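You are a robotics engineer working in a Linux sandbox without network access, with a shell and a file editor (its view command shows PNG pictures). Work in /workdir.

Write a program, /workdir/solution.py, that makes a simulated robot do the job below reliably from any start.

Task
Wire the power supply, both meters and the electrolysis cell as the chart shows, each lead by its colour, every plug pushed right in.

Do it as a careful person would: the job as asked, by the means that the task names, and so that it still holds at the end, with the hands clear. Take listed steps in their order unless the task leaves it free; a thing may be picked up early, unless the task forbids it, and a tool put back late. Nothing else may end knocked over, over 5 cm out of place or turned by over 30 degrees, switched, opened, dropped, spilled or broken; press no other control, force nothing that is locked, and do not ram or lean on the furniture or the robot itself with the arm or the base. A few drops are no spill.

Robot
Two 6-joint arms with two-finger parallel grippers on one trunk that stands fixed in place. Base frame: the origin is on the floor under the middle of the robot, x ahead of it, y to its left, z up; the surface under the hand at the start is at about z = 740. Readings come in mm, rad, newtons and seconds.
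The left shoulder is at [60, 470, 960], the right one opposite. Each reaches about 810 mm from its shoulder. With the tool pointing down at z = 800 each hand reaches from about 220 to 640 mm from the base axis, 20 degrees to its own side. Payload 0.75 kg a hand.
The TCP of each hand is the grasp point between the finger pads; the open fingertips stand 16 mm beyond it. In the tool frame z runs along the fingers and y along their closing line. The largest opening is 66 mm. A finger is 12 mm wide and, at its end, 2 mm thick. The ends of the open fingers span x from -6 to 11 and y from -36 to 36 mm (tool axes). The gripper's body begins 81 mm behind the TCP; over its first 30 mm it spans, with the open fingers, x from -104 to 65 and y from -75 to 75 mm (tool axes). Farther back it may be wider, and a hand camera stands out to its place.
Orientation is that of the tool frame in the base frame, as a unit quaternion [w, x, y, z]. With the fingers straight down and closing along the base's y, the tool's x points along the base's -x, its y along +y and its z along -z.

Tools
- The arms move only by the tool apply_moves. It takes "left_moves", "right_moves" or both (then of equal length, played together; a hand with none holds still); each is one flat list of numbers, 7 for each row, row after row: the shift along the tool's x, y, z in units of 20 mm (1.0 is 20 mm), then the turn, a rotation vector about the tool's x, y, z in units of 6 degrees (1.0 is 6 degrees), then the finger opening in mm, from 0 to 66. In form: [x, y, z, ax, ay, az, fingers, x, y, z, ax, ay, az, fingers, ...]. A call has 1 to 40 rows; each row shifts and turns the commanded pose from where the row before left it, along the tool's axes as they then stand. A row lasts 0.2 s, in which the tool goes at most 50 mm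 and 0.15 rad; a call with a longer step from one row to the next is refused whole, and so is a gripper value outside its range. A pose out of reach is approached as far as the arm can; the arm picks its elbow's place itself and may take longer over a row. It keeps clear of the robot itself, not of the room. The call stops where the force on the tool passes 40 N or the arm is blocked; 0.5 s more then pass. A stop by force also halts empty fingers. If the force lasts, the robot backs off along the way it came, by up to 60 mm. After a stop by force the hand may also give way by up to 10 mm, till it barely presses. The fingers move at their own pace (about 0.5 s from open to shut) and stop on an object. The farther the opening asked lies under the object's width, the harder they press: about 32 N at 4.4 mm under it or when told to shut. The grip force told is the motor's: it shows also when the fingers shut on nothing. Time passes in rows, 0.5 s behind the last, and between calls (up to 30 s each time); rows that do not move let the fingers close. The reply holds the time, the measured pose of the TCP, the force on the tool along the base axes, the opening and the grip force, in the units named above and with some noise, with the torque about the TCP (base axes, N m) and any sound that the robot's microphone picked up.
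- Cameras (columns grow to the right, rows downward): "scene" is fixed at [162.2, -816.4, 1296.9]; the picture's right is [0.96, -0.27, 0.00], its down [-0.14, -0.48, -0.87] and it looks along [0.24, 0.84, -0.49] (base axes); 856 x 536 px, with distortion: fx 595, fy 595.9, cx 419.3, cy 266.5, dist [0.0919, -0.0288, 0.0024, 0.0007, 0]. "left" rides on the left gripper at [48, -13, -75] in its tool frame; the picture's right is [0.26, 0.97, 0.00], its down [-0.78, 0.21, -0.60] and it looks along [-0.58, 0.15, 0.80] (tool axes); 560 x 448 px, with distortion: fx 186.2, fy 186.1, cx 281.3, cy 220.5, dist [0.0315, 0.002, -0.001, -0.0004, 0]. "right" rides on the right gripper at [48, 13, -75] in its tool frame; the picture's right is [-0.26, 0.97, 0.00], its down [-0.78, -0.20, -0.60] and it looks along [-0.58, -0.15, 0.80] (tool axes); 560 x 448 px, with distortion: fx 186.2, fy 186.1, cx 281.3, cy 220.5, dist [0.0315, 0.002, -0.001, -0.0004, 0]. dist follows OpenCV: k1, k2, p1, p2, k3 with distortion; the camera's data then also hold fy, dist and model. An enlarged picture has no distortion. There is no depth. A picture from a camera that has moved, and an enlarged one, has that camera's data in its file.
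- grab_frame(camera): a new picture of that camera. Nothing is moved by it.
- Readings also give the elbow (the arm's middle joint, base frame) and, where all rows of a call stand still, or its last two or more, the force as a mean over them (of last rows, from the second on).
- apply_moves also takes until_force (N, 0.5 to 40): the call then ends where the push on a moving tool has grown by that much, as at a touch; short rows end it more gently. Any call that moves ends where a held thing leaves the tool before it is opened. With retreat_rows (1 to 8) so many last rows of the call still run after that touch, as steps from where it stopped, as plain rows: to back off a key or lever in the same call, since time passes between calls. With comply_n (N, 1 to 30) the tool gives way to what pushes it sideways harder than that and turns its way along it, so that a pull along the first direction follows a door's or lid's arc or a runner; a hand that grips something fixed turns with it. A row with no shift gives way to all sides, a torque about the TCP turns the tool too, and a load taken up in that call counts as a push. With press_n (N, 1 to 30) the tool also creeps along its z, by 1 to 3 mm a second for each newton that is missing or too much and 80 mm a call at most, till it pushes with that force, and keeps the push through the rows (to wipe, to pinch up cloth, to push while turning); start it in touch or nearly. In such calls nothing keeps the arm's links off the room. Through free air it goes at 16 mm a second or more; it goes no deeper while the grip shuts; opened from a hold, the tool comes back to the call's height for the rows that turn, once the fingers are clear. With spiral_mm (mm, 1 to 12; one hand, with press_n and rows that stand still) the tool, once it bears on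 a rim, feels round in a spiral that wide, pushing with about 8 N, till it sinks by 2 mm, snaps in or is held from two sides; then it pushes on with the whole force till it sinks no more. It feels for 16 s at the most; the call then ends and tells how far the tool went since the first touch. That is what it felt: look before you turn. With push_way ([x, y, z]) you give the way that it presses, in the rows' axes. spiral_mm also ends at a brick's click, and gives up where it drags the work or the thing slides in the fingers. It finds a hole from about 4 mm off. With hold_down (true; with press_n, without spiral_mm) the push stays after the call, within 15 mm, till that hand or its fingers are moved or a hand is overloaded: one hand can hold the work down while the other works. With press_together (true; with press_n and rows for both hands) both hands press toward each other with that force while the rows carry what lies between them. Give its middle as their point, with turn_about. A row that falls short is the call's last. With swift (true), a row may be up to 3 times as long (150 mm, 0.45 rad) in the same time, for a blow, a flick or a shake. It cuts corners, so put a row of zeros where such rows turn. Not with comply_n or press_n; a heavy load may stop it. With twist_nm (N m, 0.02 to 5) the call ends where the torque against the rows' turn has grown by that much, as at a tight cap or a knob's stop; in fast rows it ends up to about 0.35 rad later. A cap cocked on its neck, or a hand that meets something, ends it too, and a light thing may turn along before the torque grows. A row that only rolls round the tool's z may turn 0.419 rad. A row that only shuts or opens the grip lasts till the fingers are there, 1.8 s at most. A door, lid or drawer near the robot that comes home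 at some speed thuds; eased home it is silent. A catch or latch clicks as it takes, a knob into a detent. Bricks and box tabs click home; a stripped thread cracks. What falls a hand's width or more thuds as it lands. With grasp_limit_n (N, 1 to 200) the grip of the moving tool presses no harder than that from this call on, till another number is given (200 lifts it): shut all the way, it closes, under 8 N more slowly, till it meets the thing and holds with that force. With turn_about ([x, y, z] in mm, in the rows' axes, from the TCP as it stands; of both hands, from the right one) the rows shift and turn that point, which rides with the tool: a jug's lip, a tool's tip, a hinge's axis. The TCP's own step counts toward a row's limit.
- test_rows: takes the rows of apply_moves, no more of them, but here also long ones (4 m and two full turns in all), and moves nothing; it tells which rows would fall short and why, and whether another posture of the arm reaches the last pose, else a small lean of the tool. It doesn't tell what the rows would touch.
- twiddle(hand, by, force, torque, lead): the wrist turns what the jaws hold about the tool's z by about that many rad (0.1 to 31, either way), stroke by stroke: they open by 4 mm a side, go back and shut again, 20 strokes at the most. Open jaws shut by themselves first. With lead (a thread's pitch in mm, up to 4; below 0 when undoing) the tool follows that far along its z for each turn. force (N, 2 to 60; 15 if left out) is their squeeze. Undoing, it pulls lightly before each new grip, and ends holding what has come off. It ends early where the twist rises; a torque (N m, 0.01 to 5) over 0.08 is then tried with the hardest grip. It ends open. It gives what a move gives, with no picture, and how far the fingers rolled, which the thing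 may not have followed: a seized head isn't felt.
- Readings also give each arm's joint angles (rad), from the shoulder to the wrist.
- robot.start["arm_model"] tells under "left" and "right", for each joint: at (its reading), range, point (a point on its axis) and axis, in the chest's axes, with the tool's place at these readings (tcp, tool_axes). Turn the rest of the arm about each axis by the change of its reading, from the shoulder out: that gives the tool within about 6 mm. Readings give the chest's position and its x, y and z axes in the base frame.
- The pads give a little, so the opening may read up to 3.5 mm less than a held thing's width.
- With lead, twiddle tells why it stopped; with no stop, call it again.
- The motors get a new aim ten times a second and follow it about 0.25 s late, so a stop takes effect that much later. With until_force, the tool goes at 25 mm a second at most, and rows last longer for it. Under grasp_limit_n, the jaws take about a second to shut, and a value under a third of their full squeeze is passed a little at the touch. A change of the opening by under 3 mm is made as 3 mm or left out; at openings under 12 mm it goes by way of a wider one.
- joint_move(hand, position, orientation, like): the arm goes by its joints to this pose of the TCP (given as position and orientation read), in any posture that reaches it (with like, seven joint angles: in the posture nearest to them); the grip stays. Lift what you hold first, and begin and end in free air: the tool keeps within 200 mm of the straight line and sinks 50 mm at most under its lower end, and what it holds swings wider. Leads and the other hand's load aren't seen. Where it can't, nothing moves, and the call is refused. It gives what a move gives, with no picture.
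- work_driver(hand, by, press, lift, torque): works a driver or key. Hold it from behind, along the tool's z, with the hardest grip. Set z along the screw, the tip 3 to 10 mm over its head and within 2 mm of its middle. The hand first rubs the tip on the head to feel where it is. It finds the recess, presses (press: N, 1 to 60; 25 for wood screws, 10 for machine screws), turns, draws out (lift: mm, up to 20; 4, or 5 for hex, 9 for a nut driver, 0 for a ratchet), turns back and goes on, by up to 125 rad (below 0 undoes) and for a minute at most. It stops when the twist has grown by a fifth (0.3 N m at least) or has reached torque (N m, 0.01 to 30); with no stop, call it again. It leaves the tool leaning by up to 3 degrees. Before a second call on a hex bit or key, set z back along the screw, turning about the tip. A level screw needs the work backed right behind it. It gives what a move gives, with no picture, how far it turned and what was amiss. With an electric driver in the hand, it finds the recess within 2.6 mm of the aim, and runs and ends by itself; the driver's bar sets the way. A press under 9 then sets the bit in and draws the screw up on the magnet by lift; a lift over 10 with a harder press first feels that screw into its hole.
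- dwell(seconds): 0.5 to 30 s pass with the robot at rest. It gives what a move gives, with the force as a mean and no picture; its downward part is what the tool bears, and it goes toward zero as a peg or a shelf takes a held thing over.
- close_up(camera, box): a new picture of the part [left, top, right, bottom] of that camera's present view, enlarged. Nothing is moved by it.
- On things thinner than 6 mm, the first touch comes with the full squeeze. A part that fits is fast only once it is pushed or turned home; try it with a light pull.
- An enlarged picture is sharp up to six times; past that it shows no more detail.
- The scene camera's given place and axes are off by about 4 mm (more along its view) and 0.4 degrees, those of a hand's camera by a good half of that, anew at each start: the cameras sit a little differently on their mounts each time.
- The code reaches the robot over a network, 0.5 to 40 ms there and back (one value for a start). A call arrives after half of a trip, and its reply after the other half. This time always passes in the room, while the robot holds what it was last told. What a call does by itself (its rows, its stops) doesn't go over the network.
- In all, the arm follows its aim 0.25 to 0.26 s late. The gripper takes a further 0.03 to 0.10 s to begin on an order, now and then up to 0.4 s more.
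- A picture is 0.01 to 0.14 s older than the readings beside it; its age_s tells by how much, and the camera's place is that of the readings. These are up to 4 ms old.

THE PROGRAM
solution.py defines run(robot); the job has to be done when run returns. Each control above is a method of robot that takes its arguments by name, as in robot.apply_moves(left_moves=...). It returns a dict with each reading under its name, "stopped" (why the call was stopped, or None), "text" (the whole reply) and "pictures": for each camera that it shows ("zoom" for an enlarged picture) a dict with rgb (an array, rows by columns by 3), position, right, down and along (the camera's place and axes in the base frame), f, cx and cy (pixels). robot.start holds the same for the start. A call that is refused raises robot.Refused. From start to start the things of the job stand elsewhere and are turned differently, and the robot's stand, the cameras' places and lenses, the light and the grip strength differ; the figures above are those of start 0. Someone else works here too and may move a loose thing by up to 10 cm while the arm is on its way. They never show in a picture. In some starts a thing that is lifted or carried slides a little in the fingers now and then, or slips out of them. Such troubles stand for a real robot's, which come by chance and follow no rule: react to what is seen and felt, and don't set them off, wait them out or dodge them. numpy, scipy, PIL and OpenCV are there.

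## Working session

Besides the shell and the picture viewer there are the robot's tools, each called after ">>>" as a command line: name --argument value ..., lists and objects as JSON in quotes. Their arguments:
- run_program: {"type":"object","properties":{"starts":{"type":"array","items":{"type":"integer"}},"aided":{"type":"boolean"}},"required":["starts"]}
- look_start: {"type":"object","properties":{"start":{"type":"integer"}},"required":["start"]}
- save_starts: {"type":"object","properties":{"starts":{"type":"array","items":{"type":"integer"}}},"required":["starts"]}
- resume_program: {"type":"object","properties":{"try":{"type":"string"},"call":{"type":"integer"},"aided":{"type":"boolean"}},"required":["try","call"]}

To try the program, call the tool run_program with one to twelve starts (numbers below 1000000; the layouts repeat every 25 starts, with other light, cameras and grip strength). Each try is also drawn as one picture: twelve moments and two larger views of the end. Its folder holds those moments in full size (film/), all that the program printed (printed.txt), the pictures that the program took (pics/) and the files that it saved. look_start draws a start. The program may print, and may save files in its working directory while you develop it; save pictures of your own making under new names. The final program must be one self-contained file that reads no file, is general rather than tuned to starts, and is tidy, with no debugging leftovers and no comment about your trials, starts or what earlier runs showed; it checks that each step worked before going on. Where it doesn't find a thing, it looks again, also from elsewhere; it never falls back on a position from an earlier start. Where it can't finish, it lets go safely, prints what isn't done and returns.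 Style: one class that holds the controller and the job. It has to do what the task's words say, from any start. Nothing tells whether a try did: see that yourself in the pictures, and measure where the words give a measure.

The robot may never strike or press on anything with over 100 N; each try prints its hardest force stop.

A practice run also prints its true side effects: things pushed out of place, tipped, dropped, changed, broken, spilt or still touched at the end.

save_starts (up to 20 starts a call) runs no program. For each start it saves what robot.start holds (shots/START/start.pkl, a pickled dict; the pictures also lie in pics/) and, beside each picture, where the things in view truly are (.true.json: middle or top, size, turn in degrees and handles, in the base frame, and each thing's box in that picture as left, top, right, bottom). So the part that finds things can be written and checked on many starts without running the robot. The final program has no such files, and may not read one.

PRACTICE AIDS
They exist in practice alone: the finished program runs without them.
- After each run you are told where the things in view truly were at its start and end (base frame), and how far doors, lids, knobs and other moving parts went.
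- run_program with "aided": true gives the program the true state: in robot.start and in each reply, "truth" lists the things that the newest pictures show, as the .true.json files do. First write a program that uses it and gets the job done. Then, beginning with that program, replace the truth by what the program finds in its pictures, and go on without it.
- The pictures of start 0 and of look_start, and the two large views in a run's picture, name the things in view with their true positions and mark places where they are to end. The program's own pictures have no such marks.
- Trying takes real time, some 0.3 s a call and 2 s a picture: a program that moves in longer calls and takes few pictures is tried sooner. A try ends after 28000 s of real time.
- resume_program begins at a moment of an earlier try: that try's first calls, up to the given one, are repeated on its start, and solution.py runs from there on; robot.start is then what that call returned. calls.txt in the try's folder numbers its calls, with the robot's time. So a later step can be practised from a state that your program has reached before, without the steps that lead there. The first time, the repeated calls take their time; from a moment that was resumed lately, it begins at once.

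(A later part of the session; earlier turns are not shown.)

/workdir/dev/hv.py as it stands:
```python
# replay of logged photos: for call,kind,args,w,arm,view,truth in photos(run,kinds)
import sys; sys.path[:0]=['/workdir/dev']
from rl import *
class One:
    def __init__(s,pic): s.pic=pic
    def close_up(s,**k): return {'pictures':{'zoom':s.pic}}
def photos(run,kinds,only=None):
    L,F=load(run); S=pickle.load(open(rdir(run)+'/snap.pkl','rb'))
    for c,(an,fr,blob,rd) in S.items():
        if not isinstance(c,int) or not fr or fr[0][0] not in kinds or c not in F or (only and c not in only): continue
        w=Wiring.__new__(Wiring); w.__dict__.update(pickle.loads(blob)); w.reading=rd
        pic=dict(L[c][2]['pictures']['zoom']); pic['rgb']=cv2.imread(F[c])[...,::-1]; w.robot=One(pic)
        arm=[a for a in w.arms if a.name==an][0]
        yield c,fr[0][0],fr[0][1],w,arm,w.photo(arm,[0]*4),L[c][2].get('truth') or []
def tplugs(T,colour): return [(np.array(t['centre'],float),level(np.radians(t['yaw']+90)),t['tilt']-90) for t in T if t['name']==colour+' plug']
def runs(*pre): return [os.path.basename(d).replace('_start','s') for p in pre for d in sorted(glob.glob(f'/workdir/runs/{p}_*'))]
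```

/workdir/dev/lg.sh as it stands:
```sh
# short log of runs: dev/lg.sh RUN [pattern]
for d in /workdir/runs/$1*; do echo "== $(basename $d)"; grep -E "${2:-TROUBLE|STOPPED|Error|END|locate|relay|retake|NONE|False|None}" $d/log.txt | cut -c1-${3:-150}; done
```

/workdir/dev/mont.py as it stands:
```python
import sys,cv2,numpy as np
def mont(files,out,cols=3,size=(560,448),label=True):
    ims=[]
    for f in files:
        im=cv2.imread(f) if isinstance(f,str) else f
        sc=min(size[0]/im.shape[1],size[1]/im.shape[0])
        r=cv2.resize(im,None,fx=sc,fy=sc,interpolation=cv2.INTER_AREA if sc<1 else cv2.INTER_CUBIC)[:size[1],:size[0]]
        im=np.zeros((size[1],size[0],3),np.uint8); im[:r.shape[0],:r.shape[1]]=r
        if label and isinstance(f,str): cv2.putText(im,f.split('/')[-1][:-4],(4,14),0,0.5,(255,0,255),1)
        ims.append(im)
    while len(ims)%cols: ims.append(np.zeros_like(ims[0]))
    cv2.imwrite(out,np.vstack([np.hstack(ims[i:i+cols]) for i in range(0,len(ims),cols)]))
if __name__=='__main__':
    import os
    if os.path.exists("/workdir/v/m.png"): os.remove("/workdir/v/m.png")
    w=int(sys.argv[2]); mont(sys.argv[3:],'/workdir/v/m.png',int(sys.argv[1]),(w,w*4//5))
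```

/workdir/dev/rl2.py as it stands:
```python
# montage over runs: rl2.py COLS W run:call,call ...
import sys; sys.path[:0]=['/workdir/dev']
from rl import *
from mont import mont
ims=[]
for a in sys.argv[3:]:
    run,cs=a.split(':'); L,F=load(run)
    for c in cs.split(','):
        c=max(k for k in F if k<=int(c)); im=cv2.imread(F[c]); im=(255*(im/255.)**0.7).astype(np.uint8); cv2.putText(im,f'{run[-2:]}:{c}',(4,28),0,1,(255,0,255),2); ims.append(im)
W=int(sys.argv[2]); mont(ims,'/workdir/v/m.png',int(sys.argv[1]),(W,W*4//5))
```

>>> run_program --starts '[11,17,19,20,23,10]' --aided true

```text
start 11: the program ran to its end; ended at 1293 s after 948 calls; force stops 0; side effects: none; picture: runs/020_start11/film.png
truly, at the start (base frame, mm): red lead middle [367.0, 287.0, 743.0]; red plug middle [423.0, 380.0, 746.0], turned -58.0 degrees; red plug middle [475.0, 295.0, 746.0], turned -58.0 degrees; yellow lead middle [387.0, 69.0, 743.0]; yellow plug middle [437.0, 162.0, 746.0], turned -55.0 degrees; yellow plug middle [497.0, 84.0, 746.0], turned -58.0 degrees; black lead middle [353.0, 27.0, 742.0]; black plug middle [514.0, 213.0, 746.0], turned -93.0 degrees; black plug middle [486.0, -176.0, 746.0], turned -93.0 degrees; green lead middle [377.0, -37.0, 743.0]; green plug middle [480.0, 12.0, 746.0], turned -91.0 degrees; green plug middle [475.0, -94.0, 746.0], turned -94.0 degrees; blue lead middle [327.0, -210.0, 744.0]; blue plug middle [411.0, -145.0, 746.0], turned -83.0 degrees; blue plug middle [432.0, -245.0, 746.0], turned -80.0 degrees; voltmeter middle [631.0, -227.0, 801.0], turned -86.0 degrees
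truly, at the end (base frame, mm): red lead middle [481.0, 233.0, 760.0]; red plug middle [575.0, 294.0, 775.0], turned -90.0 degrees; red plug middle [574.0, 186.0, 775.0], turned -90.0 degrees; yellow lead middle [482.0, 76.0, 758.0]; yellow plug middle [574.0, 138.0, 775.0], turned -90.0 degrees; yellow plug middle [575.0, 15.0, 775.0], turned -90.0 degrees; black lead middle [447.0, 102.0, 751.0]; black plug middle [575.0, 338.0, 775.0], turned -90.0 degrees; black plug middle [575.0, -77.0, 775.0], turned -90.0 degrees; green lead middle [483.0, -117.0, 759.0]; green plug middle [575.0, -25.0, 775.0], turned -90.0 degrees; green plug middle [573.0, -212.0, 775.0], turned -89.0 degrees; blue lead middle [445.0, -192.0, 754.0]; blue plug middle [467.0, -62.0, 746.0], turned -54.0 degrees; blue plug middle [573.0, -260.0, 775.0], turned -89.0 degrees; electrolysis cell middle [646.0, -51.0, 814.0], turned -90.0 degrees
A step failed: the blue plug isn't where it was.
A step failed: the blue plug isn't where it was.
A step failed: the blue plug isn't where it was.
A step failed: the blue plug isn't where it was.
A step failed: the blue plug isn't where it was.
A step failed: the blue plug isn't where it was.
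A step failed: the blue plug isn't where it was.
CRASH

start 17: the program ran to its end; ended at 853 s after 751 calls; force stops 0; side effects: none; picture: runs/020_start17/film.png
truly, at the start (base frame, mm): red lead middle [365.0, 502.0, 743.0]; red plug middle [473.0, 515.0, 746.0], turned -111.0 degrees; red plug middle [438.0, 421.0, 746.0], turned -111.0 degrees; yellow lead middle [340.0, 269.0, 743.0]; yellow plug middle [448.0, 253.0, 746.0], turned -125.0 degrees; yellow plug middle [390.0, 172.0, 746.0], turned -126.0 degrees; black lead middle [318.0, 145.0, 742.0]; black plug middle [468.0, 339.0, 746.0], turned -91.0 degrees; black plug middle [464.0, -51.0, 746.0], turned -91.0 degrees; green lead middle [360.0, 154.0, 743.0]; green plug middle [462.0, 206.0, 746.0], turned -92.0 degrees; green plug middle [459.0, 96.0, 746.0], turned -91.0 degrees; blue lead middle [374.0, -159.0, 743.0]; blue plug middle [467.0, -104.0, 746.0], turned -87.0 degrees; blue plug middle [473.0, -204.0, 746.0], turned -87.0 degrees; ammeter middle [574.0, 242.0, 801.0], turned -91.0 degrees
truly, at the end (base frame, mm): red lead middle [431.0, 341.0, 760.0]; red plug middle [525.0, 400.0, 775.0], turned -90.0 degrees; red plug middle [524.0, 277.0, 775.0], turned -90.0 degrees; yellow lead middle [432.0, 165.0, 767.0]; yellow plug middle [524.0, 229.0, 775.0], turned -90.0 degrees; yellow plug middle [525.0, 126.0, 775.0], turned -90.0 degrees; black lead middle [394.0, 190.0, 749.0]; black plug middle [525.0, 444.0, 775.0], turned -90.0 degrees; black plug middle [525.0, 34.0, 775.0], turned -90.0 degrees; green lead middle [465.0, 14.0, 770.0]; green plug middle [525.0, 86.0, 775.0], turned -90.0 degrees; green plug middle [525.0, -121.0, 775.0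], turned -91.0 degrees; blue lead middle [436.0, -86.0, 757.0]; blue plug middle [525.0, -6.0, 775.0], turned -90.0 degrees; blue plug middle [525.0, -169.0, 775.0], turned -90.0 degrees; power supply middle [596.0, 422.0, 796.0], turned -90.0 degrees

start 19: the program ran to its end; ended at 1696 s after 1444 calls; force stops 2, the hardest at 40 N; side effects: none; picture: runs/020_start19/film.png
truly, at the start (base frame, mm): red lead middle [349.0, 314.0, 743.0]; red plug middle [444.0, 366.0, 746.0], turned -89.0 degrees; red plug middle [446.0, 266.0, 746.0], turned -89.0 degrees; yellow lead middle [308.0, 39.0, 743.0]; yellow plug middle [413.0, 65.0, 746.0], turned -103.0 degrees; yellow plug middle [390.0, -32.0, 746.0], turned -104.0 degrees; black lead middle [269.0, 15.0, 724.0]; black plug middle [418.0, 208.0, 746.0], turned -85.0 degrees; black plug middle [416.0, -177.0, 746.0], turned -95.0 degrees; green lead middle [371.0, -59.0, 743.0]; green plug middle [472.0, -5.0, 746.0], turned -91.0 degrees; green plug middle [471.0, -115.0, 746.0], turned -91.0 degrees; blue lead middle [355.0, -329.0, 743.0]; blue plug middle [433.0, -253.0, 746.0], turned -73.0 degrees; blue plug middle [462.0, -349.0, 746.0], turned -73.0 degrees; ammeter middle [595.0, 137.0, 801.0], turned -90.0 degrees
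truly, at the end (base frame, mm): red lead middle [432.0, 232.0, 758.0]; red plug middle [525.0, 296.0, 775.0], turned -90.0 degrees; red plug middle [525.0, 162.0, 775.0], turned -90.0 degrees; yellow lead middle [430.0, 62.0, 764.0]; yellow plug middle [524.0, 114.0, 775.0], turned -90.0 degrees; yellow plug middle [525.0, 13.0, 775.0], turned -90.0 degrees; black lead middle [399.0, 98.0, 750.0]; black plug middle [525.0, 340.0, 775.0], turned -90.0 degrees; black plug middle [524.0, -79.0, 775.0], turned -90.0 degrees; green lead middle [436.0, -111.0, 754.0]; green plug middle [524.0, -27.0, 775.0], turned -90.0 degrees; green plug middle [525.0, -217.0, 775.0], turned -90.0 degrees; blue lead middle [434.0, -192.0, 758.0]; blue plug middle [525.0, -119.0, 775.0], turned -90.0 degrees; blue plug middle [525.0, -265.0, 775.0], turned -90.0 degrees; power supply middle [596.0, 318.0, 796.0], turned -90.0 degrees
A step failed: the socket is out of this arm's reach.
A step failed: the right arm was stopped.
A step failed: the blue plug doesn't go home.
A step failed: the blue plug doesn't go home.
A step failed: the blue plug doesn't go home.
Not done: the blue lead isn't home in socket 2 of the voltmeter.

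start 20: the program ran to its end; ended at 937 s after 808 calls; force stops 0; side effects: none; picture: runs/020_start20/film.png
truly, at the start (base frame, mm): red lead middle [299.0, 219.0, 744.0]; red plug middle [398.0, 266.0, 746.0], turned -89.0 degrees; red plug middle [393.0, 163.0, 746.0], turned -95.0 degrees; yellow lead middle [369.0, 137.0, 743.0]; yellow plug middle [477.0, 147.0, 746.0], turned -112.0 degrees; yellow plug middle [439.0, 54.0, 746.0], turned -112.0 degrees; black lead middle [305.0, 34.0, 742.0]; black plug middle [461.0, 223.0, 746.0], turned -92.0 degrees; black plug middle [447.0, -167.0, 746.0], turned -92.0 degrees; green lead middle [362.0, -81.0, 743.0]; green plug middle [454.0, -22.0, 746.0], turned -81.0 degrees; green plug middle [470.0, -131.0, 746.0], turned -81.0 degrees; blue lead middle [261.0, -197.0, 744.0]; blue plug middle [350.0, -141.0, 746.0], turned -86.0 degrees; blue plug middle [364.0, -237.0, 746.0], turned -86.0 degrees; power supply middle [591.0, 309.0, 796.0], turned -90.0 degrees
truly, at the end (base frame, mm): red lead middle [432.0, 224.0, 758.0]; red plug middle [525.0, 287.0, 775.0], turned -90.0 degrees; red plug middle [525.0, 157.0, 775.0], turned -90.0 degrees; yellow lead middle [430.0, 60.0, 758.0]; yellow plug middle [525.0, 110.0, 775.0], turned -90.0 degrees; yellow plug middle [523.0, 13.0, 775.0], turned -90.0 degrees; black lead middle [397.0, 113.0, 751.0]; black plug middle [525.0, 331.0, 775.0], turned -90.0 degrees; black plug middle [525.0, -79.0, 775.0], turned -90.0 degrees; green lead middle [437.0, -123.0, 757.0]; green plug middle [525.0, -27.0, 775.0], turned -90.0 degrees; green plug middle [523.0, -232.0, 775.0], turned -90.0 degrees; blue lead middle [435.0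, -207.0, 758.0]; blue plug middle [524.0, -119.0, 775.0], turned -90.0 degrees; blue plug middle [523.0, -280.0, 775.0], turned -91.0 degrees; power supply middle [596.0, 309.0, 796.0], turned -90.0 degrees

start 23: the program ran to its end; ended at 917 s after 734 calls; force stops 0; side effects: none; picture: runs/020_start23/film.png
truly, at the start (base frame, mm): red lead middle [235.0, 158.0, 744.0]; red plug middle [331.0, 211.0, 746.0], turned -87.0 degrees; red plug middle [331.0, 109.0, 746.0], turned -89.0 degrees; yellow lead middle [321.0, 24.0, 743.0]; yellow plug middle [409.0, 87.0, 746.0], turned -82.0 degrees; yellow plug middle [424.0, -12.0, 746.0], turned -82.0 degrees; black lead middle [255.0, 1.0, 742.0]; black plug middle [408.0, 192.0, 746.0], turned -91.0 degrees; black plug middle [399.0, -198.0, 746.0], turned -91.0 degrees; green lead middle [318.0, -113.0, 743.0]; green plug middle [419.0, -58.0, 746.0], turned -90.0 degrees; green plug middle [419.0, -168.0, 746.0], turned -90.0 degrees; blue lead middle [298.0, -296.0, 743.0]; blue plug middle [399.0, -256.0, 746.0], turned -96.0 degrees; blue plug middle [389.0, -355.0, 746.0], turned -96.0 degrees; voltmeter middle [540.0, -296.0, 801.0], turned -86.0 degrees
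truly, at the end (base frame, mm): red lead middle [237.0, 161.0, 744.0]; red plug middle [331.0, 211.0, 746.0], turned -88.0 degrees; red plug middle [337.0, 112.0, 746.0], turned -95.0 degrees; yellow lead middle [354.0, 0.0, 752.0]; yellow plug middle [410.0, 90.0, 746.0], turned -70.0 degrees; yellow plug middle [475.0, -35.0, 775.0], turned -90.0 degrees; black lead middle [322.0, 59.0, 751.0]; black plug middle [474.0, 287.0, 775.0], turned -90.0 degrees; black plug middle [475.0, -127.0, 775.0], turned -90.0 degrees; green lead middle [384.0, -171.0, 762.0]; green plug middle [475.0, -75.0, 775.0], turned -90.0 degrees; green plug middle [475.0, -270.0, 775.0], turned -90.0 degrees; blue lead middle [351.0, -303.0, 753.0]; blue plug middle [410.0, -244.0, 746.0], turned -87.0 degrees; blue plug middle [475.0, -319.0, 775.0], turned -89.0 degrees; voltmeter middle [546.0, -294.0, 801.0], turned -90.0 degrees
A step failed: the blue plug isn't where it was.
A step failed: the blue plug isn't where it was.
A step failed: the blue plug can't be taken as planned.
A step failed: the blue plug isn't where it was.
A step failed: the blue plug isn't where it was.
A step failed: the blue plug isn't where it was.
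A step failed: the blue plug can't be taken as planned.
CRASH

start 10: the program ran to its end; ended at 815 s after 656 calls; force stops 0; side effects: none; picture: runs/020_start10/film.png
truly, at the start (base frame, mm): red lead middle [367.0, 324.0, 743.0]; red plug middle [465.0, 370.0, 746.0], turned -92.0 degrees; red plug middle [461.0, 270.0, 746.0], turned -92.0 degrees; yellow lead middle [356.0, 67.0, 744.0]; yellow plug middle [443.0, 136.0, 746.0], turned -80.0 degrees; yellow plug middle [456.0, 39.0, 746.0], turned -74.0 degrees; black lead middle [272.0, 14.0, 739.0]; black plug middle [450.0, 183.0, 746.0], turned -99.0 degrees; black plug middle [387.0, -201.0, 746.0], turned -99.0 degrees; green lead middle [351.0, -38.0, 745.0]; green plug middle [464.0, -16.0, 746.0], turned -106.0 degrees; green plug middle [429.0, -120.0, 746.0], turned -106.0 degrees; blue lead middle [355.0, -293.0, 743.0]; blue plug middle [460.0, -269.0, 746.0], turned -105.0 degrees; blue plug middle [435.0, -366.0, 746.0], turned -105.0 degrees; ammeter middle [580.0, 78.0, 801.0], turned -91.0 degrees
truly, at the end (base frame, mm): red lead middle [444.0, 149.0, 762.0]; red plug middle [525.0, 242.0, 775.0], turned -90.0 degrees; red plug middle [485.0, 144.0, 748.0], turned -78.0 degrees; yellow lead middle [406.0, -28.0, 751.0]; yellow plug middle [403.0, 123.0, 746.0], turned -11.0 degrees; yellow plug middle [514.0, -55.0, 766.0], turned -53.0 degrees; black lead middle [379.0, 73.0, 751.0]; black plug middle [525.0, 286.0, 775.0], turned -90.0 degrees; black plug middle [524.0, -129.0, 775.0], turned -90.0 degrees; green lead middle [439.0, -183.0, 764.0]; green plug middle [525.0, -77.0, 775.0], turned -90.0 degrees; green plug middle [521.0, -267.0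, 775.0], turned -89.0 degrees; blue lead middle [434.0, -300.0, 758.0]; blue plug middle [472.0, -365.0, 753.0], turned 170.0 degrees; blue plug middle [523.0, -315.0, 775.0], turned -88.0 degrees; voltmeter middle [593.0, -289.0, 801.0], turned -89.0 degrees
A step failed: the red plug is out of its socket.
A step failed: the blue plug can't be taken as planned.
A step failed: the blue plug can't be taken as planned.
A step failed: the blue plug isn't where it was.
A step failed: the blue plug isn't where it was.
A step failed: the right arm was stopped.
A step failed: the blue plug can't be taken as planned.
CRASH
```

```bash
cd /workdir; sh dev/lg.sh 020_start11 "TROUBLE|STOPPED|relay|OVERL|search|sight_loose|enter" 175 | tail -32;  sh dev/lg.sh 020_start23 "TROUBLE|STOPPED|relay|OVERL|search|sight_loose|enter" 175 | tail -22
```

```text
[499 590s] sight_loose green [ 510.8 -122.   746.1] h-29.2 p0.2 true [503.0, -112.0, 746.0] h-29 p0 
[534 620s] enter green ('voltmeter', 0) roll 0 tip [ 5.4 -0.3 -1.5]
[550 641s] search blue calls 2 [ 428.5 -243.1  745.8] h-40.9 p-0.1 true [423.0, -235.0, 746.0] h-42 p0 | [ 477.3 -100.3  745.9] h-13.8 p-0.1 true [474.0, -93.0, 746.0] h-15 p0
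[554 647s] sight_loose blue [ 431.7 -247.3  746.3] h-41.1 p0.5 true [423.0, -235.0, 746.0] h-42 p0 
[588 677s] enter blue ('voltmeter', 1) roll 0 tip [ 5.3 -0.  -1.3]
[635 748s] search blue calls 37 [468.9 -64.6 746. ] h53.2 p0.0 true [467.0, -62.0, 746.0] h36 p-2
[640] TROUBLE the blue plug isn't where it was
[681 826s] search blue calls 41 [443.7 -92.  746. ] h-126.0 p0.0 true [467.0, -62.0, 746.0] h36 p-2
[681 826s] plan_relay ('cell', 3) right tilt 12 sign -1 from [443.7 -92.  746. ] h-126.0 p0.0 to [431.6 -32.  746. ] h-34.3 p0.0
[684] TROUBLE the blue plug isn't where it was
[725 902s] search blue calls 41 [467.6 -66.  746. ] h55.9 p0.0 true [467.0, -62.0, 746.0] h36 p-2
[725 902s] plan_relay ('cell', 3) right tilt 25 sign 1 from [467.6 -66.  746. ] h55.9 p0.0 to [ 511.6 -123.   746. ] h0.0 p0.0
[728] TROUBLE the blue plug isn't where it was
[769 977s] search blue calls 41 [444.  -92.2 746. ] h-126.1 p0.0 true [467.0, -62.0, 746.0] h36 p-2
[769 977s] plan_relay ('cell', 3) right tilt 12 sign -1 from [444.  -92.2 746. ] h-126.1 p0.0 to [431.6 -32.2 746. ] h-34.4 p0.0
[772] TROUBLE the blue plug isn't where it was
[813 1054s] search blue calls 41 [469.3 -64.9 746. ] h53.8 p0.0 true [467.0, -62.0, 746.0] h36 p-2
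[813 1054s] plan_relay ('cell', 3) right tilt 25 sign 1 from [469.3 -64.9 746. ] h53.8 p0.0 to [ 511.6 -123.   746. ] h0.0 p0.0
[816] TROUBLE the blue plug isn't where it was
[857 1129s] search blue calls 41 [444. -92. 746.] h-125.9 p0.0 true [467.0, -62.0, 746.0] h36 p-2
[857 1129s] plan_relay ('cell', 3) right tilt 12 sign -1 from [444. -92. 746.] h-125.9 p0.0 to [431.6 -32.  746. ] h-34.2 p0.0
[860] TROUBLE the blue plug isn't where it was
[901 1208s] search blue calls 41 [469.1 -64.6 746. ] h54.0 p-0.0 true [467.0, -62.0, 746.0] h36 p-2
[901 1208s] plan_relay ('cell', 3) right tilt 25 sign 1 from [469.1 -64.6 746. ] h54.0 p-0.0 to [ 511.6 -123.   746. ] h0.0 p0.0
[904] TROUBLE the blue plug isn't where it was
[945 1284s] search blue calls 41 [444.4 -91.3 746. ] h-126.2 p0.0 true [467.0, -62.0, 746.0] h36 p-2
[945 1284s] plan_relay ('cell', 3) right tilt 12 sign -1 from [444.4 -91.3 746. ] h-126.2 p0.0 to [431.6 -31.3 746. ] h-34.5 p0.0
[948] TROUBLE the blue plug isn't where it was
    return self.relay(plug, socket)
  File "solution.py", line 1205, in relay
    seen, _ = self.sight_loose(arm, colour, plug, tilt, sign)
  File "solution.py", line 857, in sight_loose
[360 416s] search blue calls 4 [ 411.3 -243.4  745.9] h2.3 p-0.2 true [410.0, -244.0, 746.0] h3 p0
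[364] TROUBLE the blue plug isn't where it was
[397 471s] search blue calls 33 [ 412.5 -242.8  746. ] h2.2 p-0.0 true [410.0, -244.0, 746.0] h3 p0
[399 475s] search yellow calls 2 [411.2  89.4 745.9] h8.0 p-0.3 true [409.0, 87.0, 746.0] h8 p0 | [425.2  -9.9 745.9] h7.9 p-0.2 true [424.0, -12.0, 746.0] h8 p0
[406] TROUBLE the blue plug isn't where it was
[410 491s] sight_loose yellow [418.5  -8.7 745.5] h8.7 p-0.6 true [424.0, -12.0, 746.0] h8 p0 
[492 554s] enter yellow ('cell', 0) roll 0 tip [ 2.8  0.4 -0.5]
[505 572s] search yellow calls 3 [411.4  91.3 745.9] h18.7 p-0.3 true [410.0, 90.0, 746.0] h20 p0
[539 623s] search blue calls 34 [ 408.4 -242.9  745.9] h2.0 p-0.2 true [410.0, -244.0, 746.0] h3 p0
[544] TROUBLE the blue plug can't be taken as planned
[577 681s] search blue calls 33 [ 406.6 -242.5  745.9] h2.4 p-0.2 true [410.0, -244.0, 746.0] h3 p0
[582] TROUBLE the blue plug isn't where it was
[615 738s] search blue calls 33 [ 406.8 -243.8  745.9] h2.3 p-0.1 true [410.0, -244.0, 746.0] h3 p0
[620] TROUBLE the blue plug isn't where it was
[653 794s] search blue calls 33 [ 406.6 -242.4  745.9] h2.1 p-0.2 true [410.0, -244.0, 746.0] h3 p0
[658] TROUBLE the blue plug isn't where it was
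[691 852s] search blue calls 33 [ 408.  -242.3  745.9] h2.2 p-0.2 true [410.0, -244.0, 746.0] h3 p0
[696] TROUBLE the blue plug can't be taken as planned
[729 909s] search blue calls 33 [ 405.5 -242.1  745.9] h2.6 p-0.2 true [410.0, -244.0, 746.0] h3 p0
[734] TROUBLE the blue plug isn't where it was
    seen, entangled = self.sight_loose(arm, colour, plug, tilt)
  File "solution.py", line 857, in sight_loose
```

```bash
cd /workdir && sh dev/lg.sh 020_start10 "TROUBLE|STOPPED|relay|OVERL|search|sight_loose|enter|plugged" 150 | cut -c1-150| tail -42; python3 dev/rl2.py 4 400 020s11:550,599,640,684 020s23:360,362,364,544
```

```text
[282 356s] sight_plugged black ('supply', 0) depth 10.5 true [519.0, 286.0, 774.0] h0 p1
[300 375s] sight_plugged black ('supply', 0) depth 17.0 true [525.0, 286.0, 775.0] h1 p0
[303 380s] search black calls 3 [ 386.3 -204.9  745.9] h-24.2 p-0.1 true [384.0, -203.0, 746.0] h-24 p0
[307 386s] sight_loose black [ 380.8 -201.5  746.2] h-26.5 p0.2 true [384.0, -203.0, 746.0] h-24 p0 
[341 415s] enter black ('cell', 2) roll 0 tip [ 4.7 -0.5 -1.3]
[353 430s] sight_plugged black ('cell', 2) depth 15.6 true [524.0, -130.0, 775.0] h1 p0
[355 433s] search blue calls 2 [ 438.3 -369.   745.9] h-14.9 p-0.3 true [435.0, -366.0, 746.0] h-15 p0 | [ 463.9 -272.   745.9] h-14.6 p-0.3 true [460
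[359 438s] sight_loose blue [ 437.2 -367.5  745.7] h-14.7 p-0.4 true [435.0, -366.0, 746.0] h-15 p0 
[396 470s] enter blue ('voltmeter', 1) roll 0 tip [ 4.2 -0.9 -2.4]
[409 487s] sight_plugged blue ('voltmeter', 1) depth 7.3 true [517.0, -312.0, 774.0] h1 p3
[429 509s] sight_plugged blue ('voltmeter', 1) depth 16.4 true [525.0, -312.0, 775.0] h0 p0
[431 511s] search blue calls 2 [ 475.5 -262.2  745.9] h-13.1 p-0.4 true [473.0, -259.0, 746.0] h-13 p0
[435] TROUBLE the blue plug can't be taken as planned
[437 520s] search blue calls 2 [ 476.1 -261.8  745.9] h-13.0 p-0.2 true [473.0, -259.0, 746.0] h-13 p0
[441] TROUBLE the blue plug can't be taken as planned
[443 528s] search blue calls 2 [ 477.3 -261.   745.9] h-12.6 p-0.2 true [473.0, -259.0, 746.0] h-13 p0
[451 545s] search green calls 8 [478.7  -9.7 745.9] h33.5 p-0.3 true [474.0, -8.0, 746.0] h35 p0
[455 551s] sight_loose green [479.   -6.  745.8] h35.3 p-0.2 true [474.0, -8.0, 746.0] h35 p0 
[489 580s] enter green ('cell', 1) roll 0 tip [ 3.8  0.6 -1.6]
   STOPPED 496 stopped in row 5 (right hand): the arm was blocked (hand on something outsi
   STOPPED 497 stopped in row 5 (right hand): the arm was blocked; the commanded pose is n
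[503 598s] sight_plugged green ('cell', 1) depth 8.9 true [518.0, -78.0, 774.0] h0 p2
[523 619s] sight_plugged green ('cell', 1) depth 14.5 true [525.0, -77.0, 775.0] h0 p0
[529 626s] search blue calls 6 [ 478.2 -263.3  745.9] h-12.8 p-0.3 true [473.0, -259.0, 746.0] h-13 p0
[533] TROUBLE the blue plug isn't where it was
[566 684s] search blue calls 33 [ 478.4 -262.8  745.9] h-12.2 p-0.3 true [473.0, -259.0, 746.0] h-13 p0
[571] TROUBLE the blue plug isn't where it was
[604 744s] search blue calls 33 [ 452.1 -249.8  746. ] h157.1 p-0.1 true [473.0, -259.0, 746.0] h-13 p0
[604 744s] plan_relay ('cell', 3) right tilt 25 sign -1 from [ 452.1 -249.8  746. ] h157.1 p-0.1 to [ 378.4 -309.8  746. ] h65.4 p0.0
[607 752s] sight_loose blue [ 461.7 -249.1  746. ] h148.3 p0.1 true [473.0, -259.0, 746.0] h-13 p0 OVERLAIN
   STOPPED 634 stopped in row 6 (right hand): the held thing left the tool; the commanded 
[634] TROUBLE the right arm was stopped
[644 793s] search blue calls 8 [ 483.1 -368.7  746. ] h-105.8 p-0.0 true [472.0, -365.0, 753.0] h-100 p-27
[644 793s] plan_relay ('cell', 3) right tilt 25 sign -1 from [ 483.1 -368.7  746. ] h-105.8 p-0.0 to [ 458.4 -413.7  746. ] h-14.2 p0.0
[648] TROUBLE the blue plug can't be taken as planned
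[652 807s] search blue calls 4 [ 482.9 -369.2  746. ] h-106.3 p0.1 true [472.0, -365.0, 753.0] h-100 p-27
[652 807s] plan_relay ('cell', 3) right tilt 25 sign -1 from [ 482.9 -369.2  746. ] h-106.3 p0.1 to [ 458.4 -414.2  746. ] h-14.6 p0.0
[656] TROUBLE the blue plug can't be taken as planned
    return self.relay(plug, socket)
  File "solution.py", line 1205, in relay
    seen, _ = self.sight_loose(arm, colour, plug, tilt, sign)
  File "solution.py", line 861, in sight_loose
```

View /workdir/v/m.png

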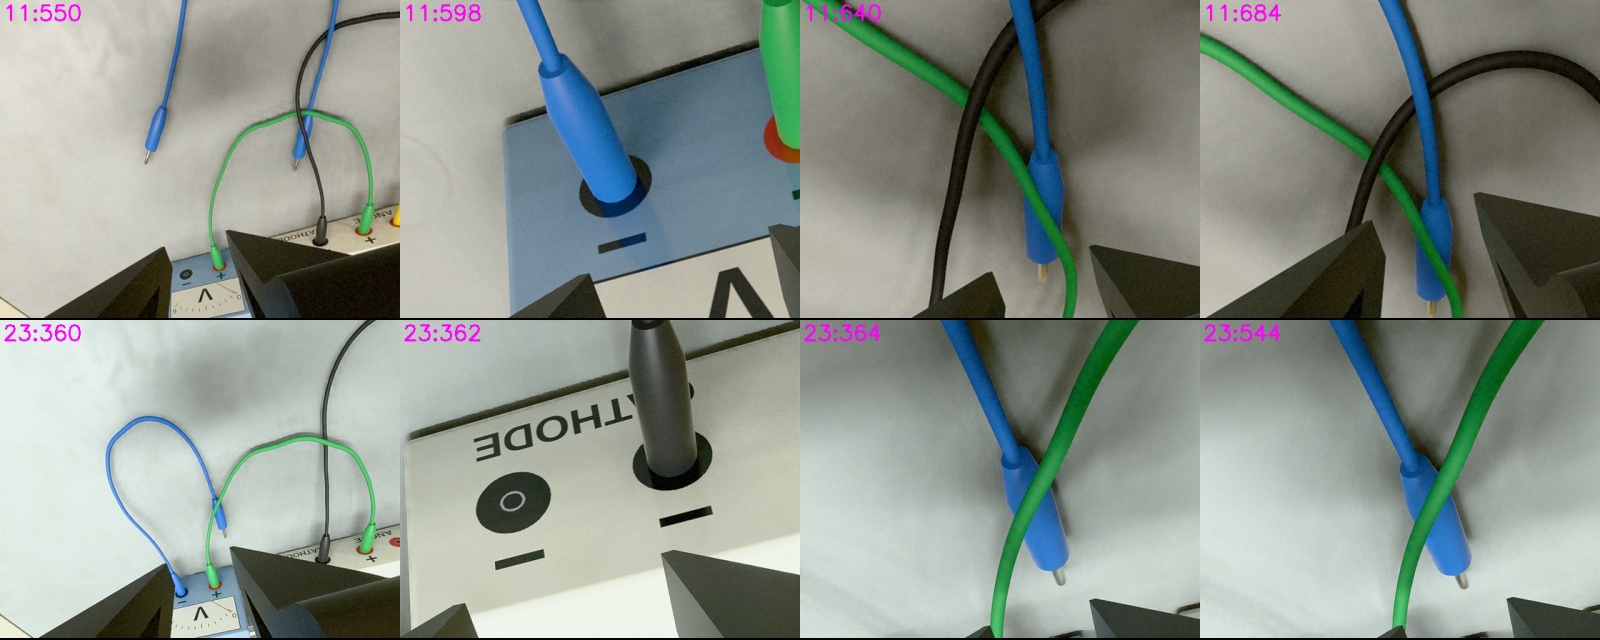

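```bash
cd /workdir && sh dev/lg.sh 020_start10 "TROUBLE|STOPPED|relay|OVERL|enter|plugged|push|take" 150 | head -22;  sh dev/lg.sh 020_start19 "TROUBLE|STOPPED|relay|OVERL|enter|plugged|retake" 130 | awk '!(/sight_plugged/ && $0 ~ /depth 1[5-7]/)' | head -60 | cut -c1-125
```

```text
== 020_start10
[64 95s] take left red tilt 15 width 10.6 grip 29.0
[83 110s] enter red ('supply', 1) roll 0 tip [ 4.6  0.4 -1.3]
[90 120s] push ('supply', 1) calls 7 snapped True
[95 125s] sight_plugged red ('supply', 1) depth 15.5 true [522.0, 235.0, 775.0] h3 p-1
[119 161s] take left red tilt 25 width 10.6 grip 29.9
[139 177s] enter red ('ammeter', 0) roll 0 tip [ 6.2  0.2 -1.6]
   STOPPED 146 stopped in row 4 (left hand): the arm was blocked; the commanded pose is no
[147 189s] push ('ammeter', 0) calls 8 snapped False
[152 194s] sight_plugged red ('ammeter', 0) depth None true [489.0, 135.0, 747.0] h-19 p-9
[152] TROUBLE the red plug is out of its socket
[176 226s] take right green tilt 20 width 10.6 grip 28.3
[196 241s] enter green ('voltmeter', 0) roll 0 tip [ 5.4 -0.6 -2. ]
[207 258s] push ('voltmeter', 0) calls 11 snapped True
[212 263s] sight_plugged green ('voltmeter', 0) depth 16.4 true [524.0, -264.0, 775.0] h0 p1
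[248 322s] take left black tilt 25 width 10.6 grip 28.9
[267 336s] enter black ('supply', 0) roll 0 tip [ 5.8  0.3 -2. ]
[277 351s] push ('supply', 0) calls 10 snapped False
[282 356s] sight_plugged black ('supply', 0) depth 10.5 true [519.0, 286.0, 774.0] h0 p1
[292 366s] retake left ('supply', 0)
[295 370s] push ('supply', 0) calls 3 snapped True
[300 375s] sight_plugged black ('supply', 0) depth 17.0 true [525.0, 286.0, 775.0] h1 p0
== 020_start19
[80 109s] enter black ('supply', 0) roll 0 tip [ 4.7  0.  -1.9]
[96 130s] sight_plugged black ('supply', 0) depth 9.3 true [516.0, 344.0, 774.0] h-1 p2
[106 142s] retake left ('supply', 0)
[159 198s] enter black ('cell', 2) roll 0 tip [ 5.   1.1 -1.1]
[210 252s] enter green ('cell', 1) roll 0 tip [ 3.4  1.2 -1.2]
[267 314s] enter green ('voltmeter', 0) roll 0 tip [ 5.  -0.5 -1.5]
[281 332s] sight_plugged green ('voltmeter', 0) depth 10.3 true [520.0, -216.0, 775.0] h-1 p1
[291 342s] retake right ('voltmeter', 0)
[321] TROUBLE the socket is out of this arm's reach
[367 426s] enter yellow ('ammeter', 1) roll 0 tip [ 4.7 -0.3 -1.4]
   STOPPED 375 stopped in row 5 (left hand): the arm was blocked; the commanded pose is no
[391 464s] sight_loose yellow [425.1 -86.3 745.7] h-53.4 p-0.6 true [427.0, -88.0, 747.0] h-55 p-3 OVERLAIN
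[391 464s] plan_relay ('cell', 0) right tilt 25 sign 1 from [425.1 -86.3 745.7] h-53.4 p-0.6 to [405.5 -20.2 746. ] h0.0 p0.0
[394 472s] sight_loose yellow [429.  -88.2 745.8] h-53.1 p-0.3 true [427.0, -88.0, 747.0] h-55 p-3 OVERLAIN
[457 542s] enter blue ('voltmeter', 1) roll 0 tip [ 4.8 -0.  -2.4]
[470 559s] sight_plugged blue ('voltmeter', 1) depth 8.5 true [519.0, -265.0, 774.0] h0 p1
[480 569s] retake right ('voltmeter', 1)
[490 581s] plan_relay ('cell', 3) right tilt 25 sign 1 from [ 470.1 -226.   745.9] h-20.9 p-0.3 to [ 457.9 -154.9  746. ] h0.
[525 630s] sight_loose yellow [411.6 -65.  746.1] h-65.8 p0.1 true [412.0, -64.0, 752.0] h-63 p11 OVERLAIN
[525 630s] plan_relay ('cell', 0) right tilt 25 sign 1 from [411.6 -65.  746.1] h-65.8 p0.1 to [405.6 -20.  746. ] h0.0 p0.0
[544] TROUBLE the right arm was stopped
[588 701s] enter blue ('cell', 3) roll 0 tip [ 5.8 -0.2 -1.9]
[598 713s] sight_plugged blue ('cell', 3) depth 13.9 true [525.0, -120.0, 775.0] h0 p0
[608 723s] retake right ('cell', 3)
[620 738s] sight_plugged blue ('cell', 3) depth 14.7 true [525.0, -120.0, 775.0] h0 p1
[630 749s] retake right ('cell', 3)
[652 774s] retake right ('cell', 3)
   STOPPED 658 stopped in row 5 (right hand): the force on the tool passed its limit at 40
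[673 798s] retake right ('cell', 3)
   STOPPED 678 stopped in row 5 (right hand): the arm was blocked; the commanded pose is n
   STOPPED 679 stopped in row 5 (right hand): the arm was blocked; the commanded pose is n
[685 813s] sight_plugged blue ('cell', 3) depth 14.1 true [525.0, -119.0, 775.0] h-1 p0
[695 823s] retake right ('cell', 3)
[709 841s] plan_relay ('cell', 0) left tilt 25 sign 1 from [428.5 -38.1 746.1] h-51.6 p0.1 to [433.7  -8.1 746. ] h0.0 p0.0
[776 924s] enter yellow ('cell', 0) roll 10 tip [ 4.  -0.6 -0.6]
[826 975s] enter red ('supply', 1) roll 0 tip [ 5.3 -0.2 -1.2]
[878 1028s] enter red ('ammeter', 0) roll 0 tip [ 4.7  0.2 -1.2]
[895 1051s] sight_plugged blue ('voltmeter', 1) depth 13.3 true [524.0, -265.0, 775.0] h0 p0
[905 1061s] retake right ('voltmeter', 1)
[926 1086s] retake right ('voltmeter', 1)
[939 1103s] sight_plugged blue ('voltmeter', 1) depth 14.1 true [525.0, -265.0, 775.0] h0 p0
[949 1113s] retake right ('voltmeter', 1)
[961 1128s] sight_plugged blue ('voltmeter', 1) depth 13.7 true [525.0, -265.0, 775.0] h0 p0
[971 1138s] retake right ('voltmeter', 1)
[983 1154s] sight_plugged blue ('voltmeter', 1) depth 14.4 true [525.0, -265.0, 775.0] h0 p0
[993 1165s] retake right ('voltmeter', 1)
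[1005 1180s] sight_plugged blue ('voltmeter', 1) depth 14.2 true [525.0, -265.0, 775.0] h0 p0
[1015 1190s] retake right ('voltmeter', 1)
[1037 1216s] retake right ('voltmeter', 1)
[1046] TROUBLE the blue plug doesn't go home
[1052 1234s] sight_plugged blue ('cell', 3) depth 14.9 true [525.0, -119.0, 775.0] h0 p0
[1062 1247s] sight_plugged yellow ('cell', 0) depth 14.1 true [525.0, 13.0, 775.0] h0 p0
[1078 1264s] sight_plugged blue ('voltmeter', 1) depth 14.1 true [525.0, -265.0, 775.0] h0 p0
[1087 1274s] retake right ('voltmeter', 1)
   STOPPED 1097 stopped in row 5 (right hand): the force on the tool passed its limit at 40
[1103 1295s] sight_plugged blue ('voltmeter', 1) depth 13.8 true [525.0, -265.0, 775.0] h0 p0
[1113 1306s] retake right ('voltmeter', 1)
[1135 1332s] retake right ('voltmeter', 1)
[1157 1357s] retake right ('voltmeter', 1)
```

```bash
cd /workdir && cat dev/ov.py; grep -E "sight_plugged" runs/020_start*/log.txt | grep -v None | awk '{split($1,a,"[_/]"); r=a[3]; c=$4; for(i=1;i<=NF;i++){if($i=="depth")d=$(i+1); if($i=="true")x=substr($(i+1),2)+0}; if (d>12.5) k[r" "c]=k[r" "c]" "d"("x%10")"} END{for(i in k)print i,k[i]}' | sort | cut -c1-150; grep -E "^\[(13[0-9]|14[0-9]|15[0-2]) " runs/020_start10/log.txt | cut -c1-210
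```

```text
# overlay of found plugs: ov.py COLS W run:call,call
import sys; sys.path[:0]=['/workdir/dev']
from hv import *
from mont import mont
def draw(im,view,plug,col):
    for p in plug_pixels(view,plug,outline(view,plug,90)[0]): cv2.circle(im,(int(p[0]*8),int(p[1]*8)),10,col,-1,cv2.LINE_AA,3)
ims=[]
for x in sys.argv[3:]:
    run,cs=x.split(':')
    for c,kind,a,w,arm,view,T in photos(run,('take','overview','sight_held','sight_plugged'),[int(c) for c in cs.split(',')]):
        im=np.ascontiguousarray((255*(view.rgb[...,::-1]/255)**0.6).astype(np.uint8))
        if kind=='take':
            for _,p in find_plugs(view,a['colour'],a['plug'][0]-50,a['plug'][0]+50,w.hidden(view),.45): draw(im,view,p,(0,255,0))
        if kind=='sight_held':
            p,R=w.pose(arm); w.look_at=lambda *a:view; draw(im,view,(p+R@arm.held[0],R@arm.held[1]),(255,0,0)); w.sight_held(arm,a['colour']); draw(im,view,(p+R@arm.held[0],R@arm.held[1]),(0,255,0))
        cv2.putText(im,f'{run[3:]}:{c}',(4,28),0,1,(255,0,255),2); ims.append(im)
W=int(sys.argv[2]); mont(ims,'/workdir/v/m.png',int(sys.argv[1]),(W,W*4//5))
start10 black  17.0(5) 15.6(4)
start10 blue  16.4(5)
start10 green  16.4(4) 14.5(5)
start10 red  15.5(2)
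start11 black  15.9(2) 16.8(5)
start11 blue  15.7(3)
start11 green  15.8(5) 16.1(5)
start11 red  16.5(4) 15.8(5)
start11 yellow  14.6(4) 16.3(5)
start17 black  15.8(5) 16.1(5) 16.3(5) 15.4(5)
start17 blue  15.9(4) 16.6(5) 16.4(5) 15.9(5)
start17 green  14.5(1) 16.1(3) 16.4(5) 16.2(5) 16.0(5)
start17 red  15.5(4) 14.8(2) 15.8(4) 15.0(5)
start17 yellow  16.2(4) 17.1(5) 16.2(5) 15.9(4)
start19 black  15.7(3) 15.8(5) 15.8(4) 16.2(5) 16.0(4) 15.1(5) 16.3(4) 15.5(5)
start19 blue  15.1(4) 13.9(5) 14.7(5) 15.6(5) 15.3(5) 14.1(5) 16.1(5) 13.3(4) 15.2(5) 14.1(5) 13.7(5) 14.4(5) 14.2(5) 15.2(5) 14.9(5) 14.1(5) 13.8(5) 
start19 green  15.3(5) 15.9(5) 16.2(5) 15.2(4) 14.9(5) 14.5(4) 16.0(5) 15.0(4)
start19 red  16.5(5) 16.1(5) 16.0(5) 16.9(5) 16.7(5) 16.9(5) 16.3(5) 15.8(5)
start19 yellow  16.0(4) 15.3(5) 14.1(5) 16.0(4) 14.9(5) 17.4(4) 14.3(5) 15.7(4)
start20 black  16.2(3) 16.7(5) 16.4(5) 15.4(5)
start20 blue  16.0(3) 14.8(4) 16.3(3) 15.5(4)
start20 green  16.0(5) 15.8(5) 16.3(3) 16.0(5)
start20 red  16.0(5) 13.4(3) 15.2(5) 16.1(5) 16.4(5) 15.3(5) 16.3(5)
start20 yellow  14.9(3) 16.5(4) 14.9(3) 16.1(5)
start23 black  15.8(4) 16.6(5)
start23 blue  15.3(5)
start23 green  16.3(5) 16.7(5)
start23 yellow  16.8(5)
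[130 171s] sight_sockets [('amm', 0, 0.61)] moved [ 0.  -0.1 -0. ] hand [-0.1  0.2  0.1] now [523.2  78.1  -0.8] true [520.  79.] -1
[131 172s] play tip [-3.2  1.  -0.1] h-1.0 F [-4.7, 4.4, 1.3] w 10.6 true [487.0, 104.0, 777.0] h-1 p0 true [520.  79.] -1
[132 173s] play tip [-1.2 -0.2  0.2] h-1.1 F [-4.1, 4.9, 1.5] w 10.6 true [490.0, 103.0, 777.0] h-1 p0 true [520.  79.] -1
[133 174s] play tip [ 0.7 -0.6 -0.1] h-1.1 F [-4.9, 5.7, 1.4] w 10.6 true [491.0, 102.0, 777.0] h-1 p0 true [520.  79.] -1
[134 174s] play tip [ 2.5  0.2 -0.5] h-1.1 F [-4.8, 4.7, 1.5] w 10.6 true [493.0, 103.0, 777.0] h-1 p0 true [520.  79.] -1
[135 175s] play tip [ 3.3 -0.5 -1. ] h-1.1 F [-6.1, 6.2, 0.2] w 10.6 true [494.0, 103.0, 776.0] h-1 p0 true [520.  79.] -1
[136 176s] play tip [ 3.7 -0.4 -1.3] h-1.2 F [-7.1, 6.4, 0.8] w 10.6 true [495.0, 103.0, 776.0] h-1 p0 true [520.  79.] -1
[137 176s] play tip [ 4.  -0.2 -1.4] h-1.2 F [-7.7, 5.8, 1.2] w 10.6 true [495.0, 103.0, 776.0] h-1 p-1 true [520.  79.] -1
[138 177s] play tip [ 6.   0.3 -1.7] h-1.0 F [-8.1, 6.6, 1.5] w 10.6 true [497.0, 103.0, 775.0] h0 p-1 true [520.  79.] -1
[139 177s] sight_sockets [('amm', 0, 0.49)] moved [-0.2  0.   0. ] hand [-0.  -0.   0.1] now [522.9  78.2  -0.8] true [520.  79.] -1
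[139 177s] enter red ('ammeter', 0) roll 0 tip [ 6.2  0.2 -1.6]
[140 179s] play tip [19.7 16.7 -1.5] h0.9 F [-6.6, 4.8, -1.8] w 10.6 true [510.0, 119.0, 775.0] h1 p0 true [528.9  96.4] -10
[141 180s] play tip [19.9 16.1 -3.1] h-0.6 F [-9.1, 1.7, 3.1] w 10.6 true [511.0, 119.0, 774.0] h0 p2 true [528.9  96.4] -10
[142 182s] play tip [19.9 16.1 -3. ] h-0.7 F [-10.8, 0.6, -1.6] w 10.6 true [511.0, 119.0, 774.0] h-1 p1 true [528.9  96.4] -10
[143 184s] play tip [20.  17.4 -2.4] h-0.2 F [-11.3, -0.8, -3.6] w 10.6 true [511.0, 120.0, 775.0] h0 p1 true [528.9  96.4] -10
[144 185s] play tip [20.1 17.6 -2.4] h-0.1 F [-11.8, -0.1, -4.2] w 10.6 true [511.0, 120.0, 775.0] h-1 p1 true [527.9  96.4] -10
[145 187s] play tip [20.3 16.9 -1.4] h-0.0 F [-14.8, -2.0, -2.9] w 10.6 true [511.0, 120.0, 776.0] h0 p1 true [528.9  96.4] -10
[146 188s] play tip [19.6 17.5 -1.3] h-0.2 F [-3.1, 2.8, -2.0] w 10.6 true [510.0, 120.0, 776.0] h-1 p1 true [528.9  96.4] -10
[147 189s] play tip [18.6 17.6 -2. ] h0.2 F [-4.4, 3.1, -2.5] w 10.6 true [509.0, 120.0, 775.0] h0 p1 true [527.9  96.4] -10
[147 189s] push ('ammeter', 0) calls 8 snapped False
[148 190s] play tip [14.1 17.1 -1.1] h-0.2 F [-1.4, 0.3, 0.6] w 23.6 true [489.0, 135.0, 747.0] h-19 p-9 true [527.9  96.4] -10
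[151 194s] sight_sockets [('amm', 0, 1.0), ('amm', 1, 0.65)] moved [ 4.9 14.5 -8.1] hand [-0.3 -1.   0.8] now [533.4  92.6  -8.9] true [527.9  96.4] -10
[152 194s] sight_plugged red ('ammeter', 0) depth None true [489.0, 135.0, 747.0] h-19 p-9
```

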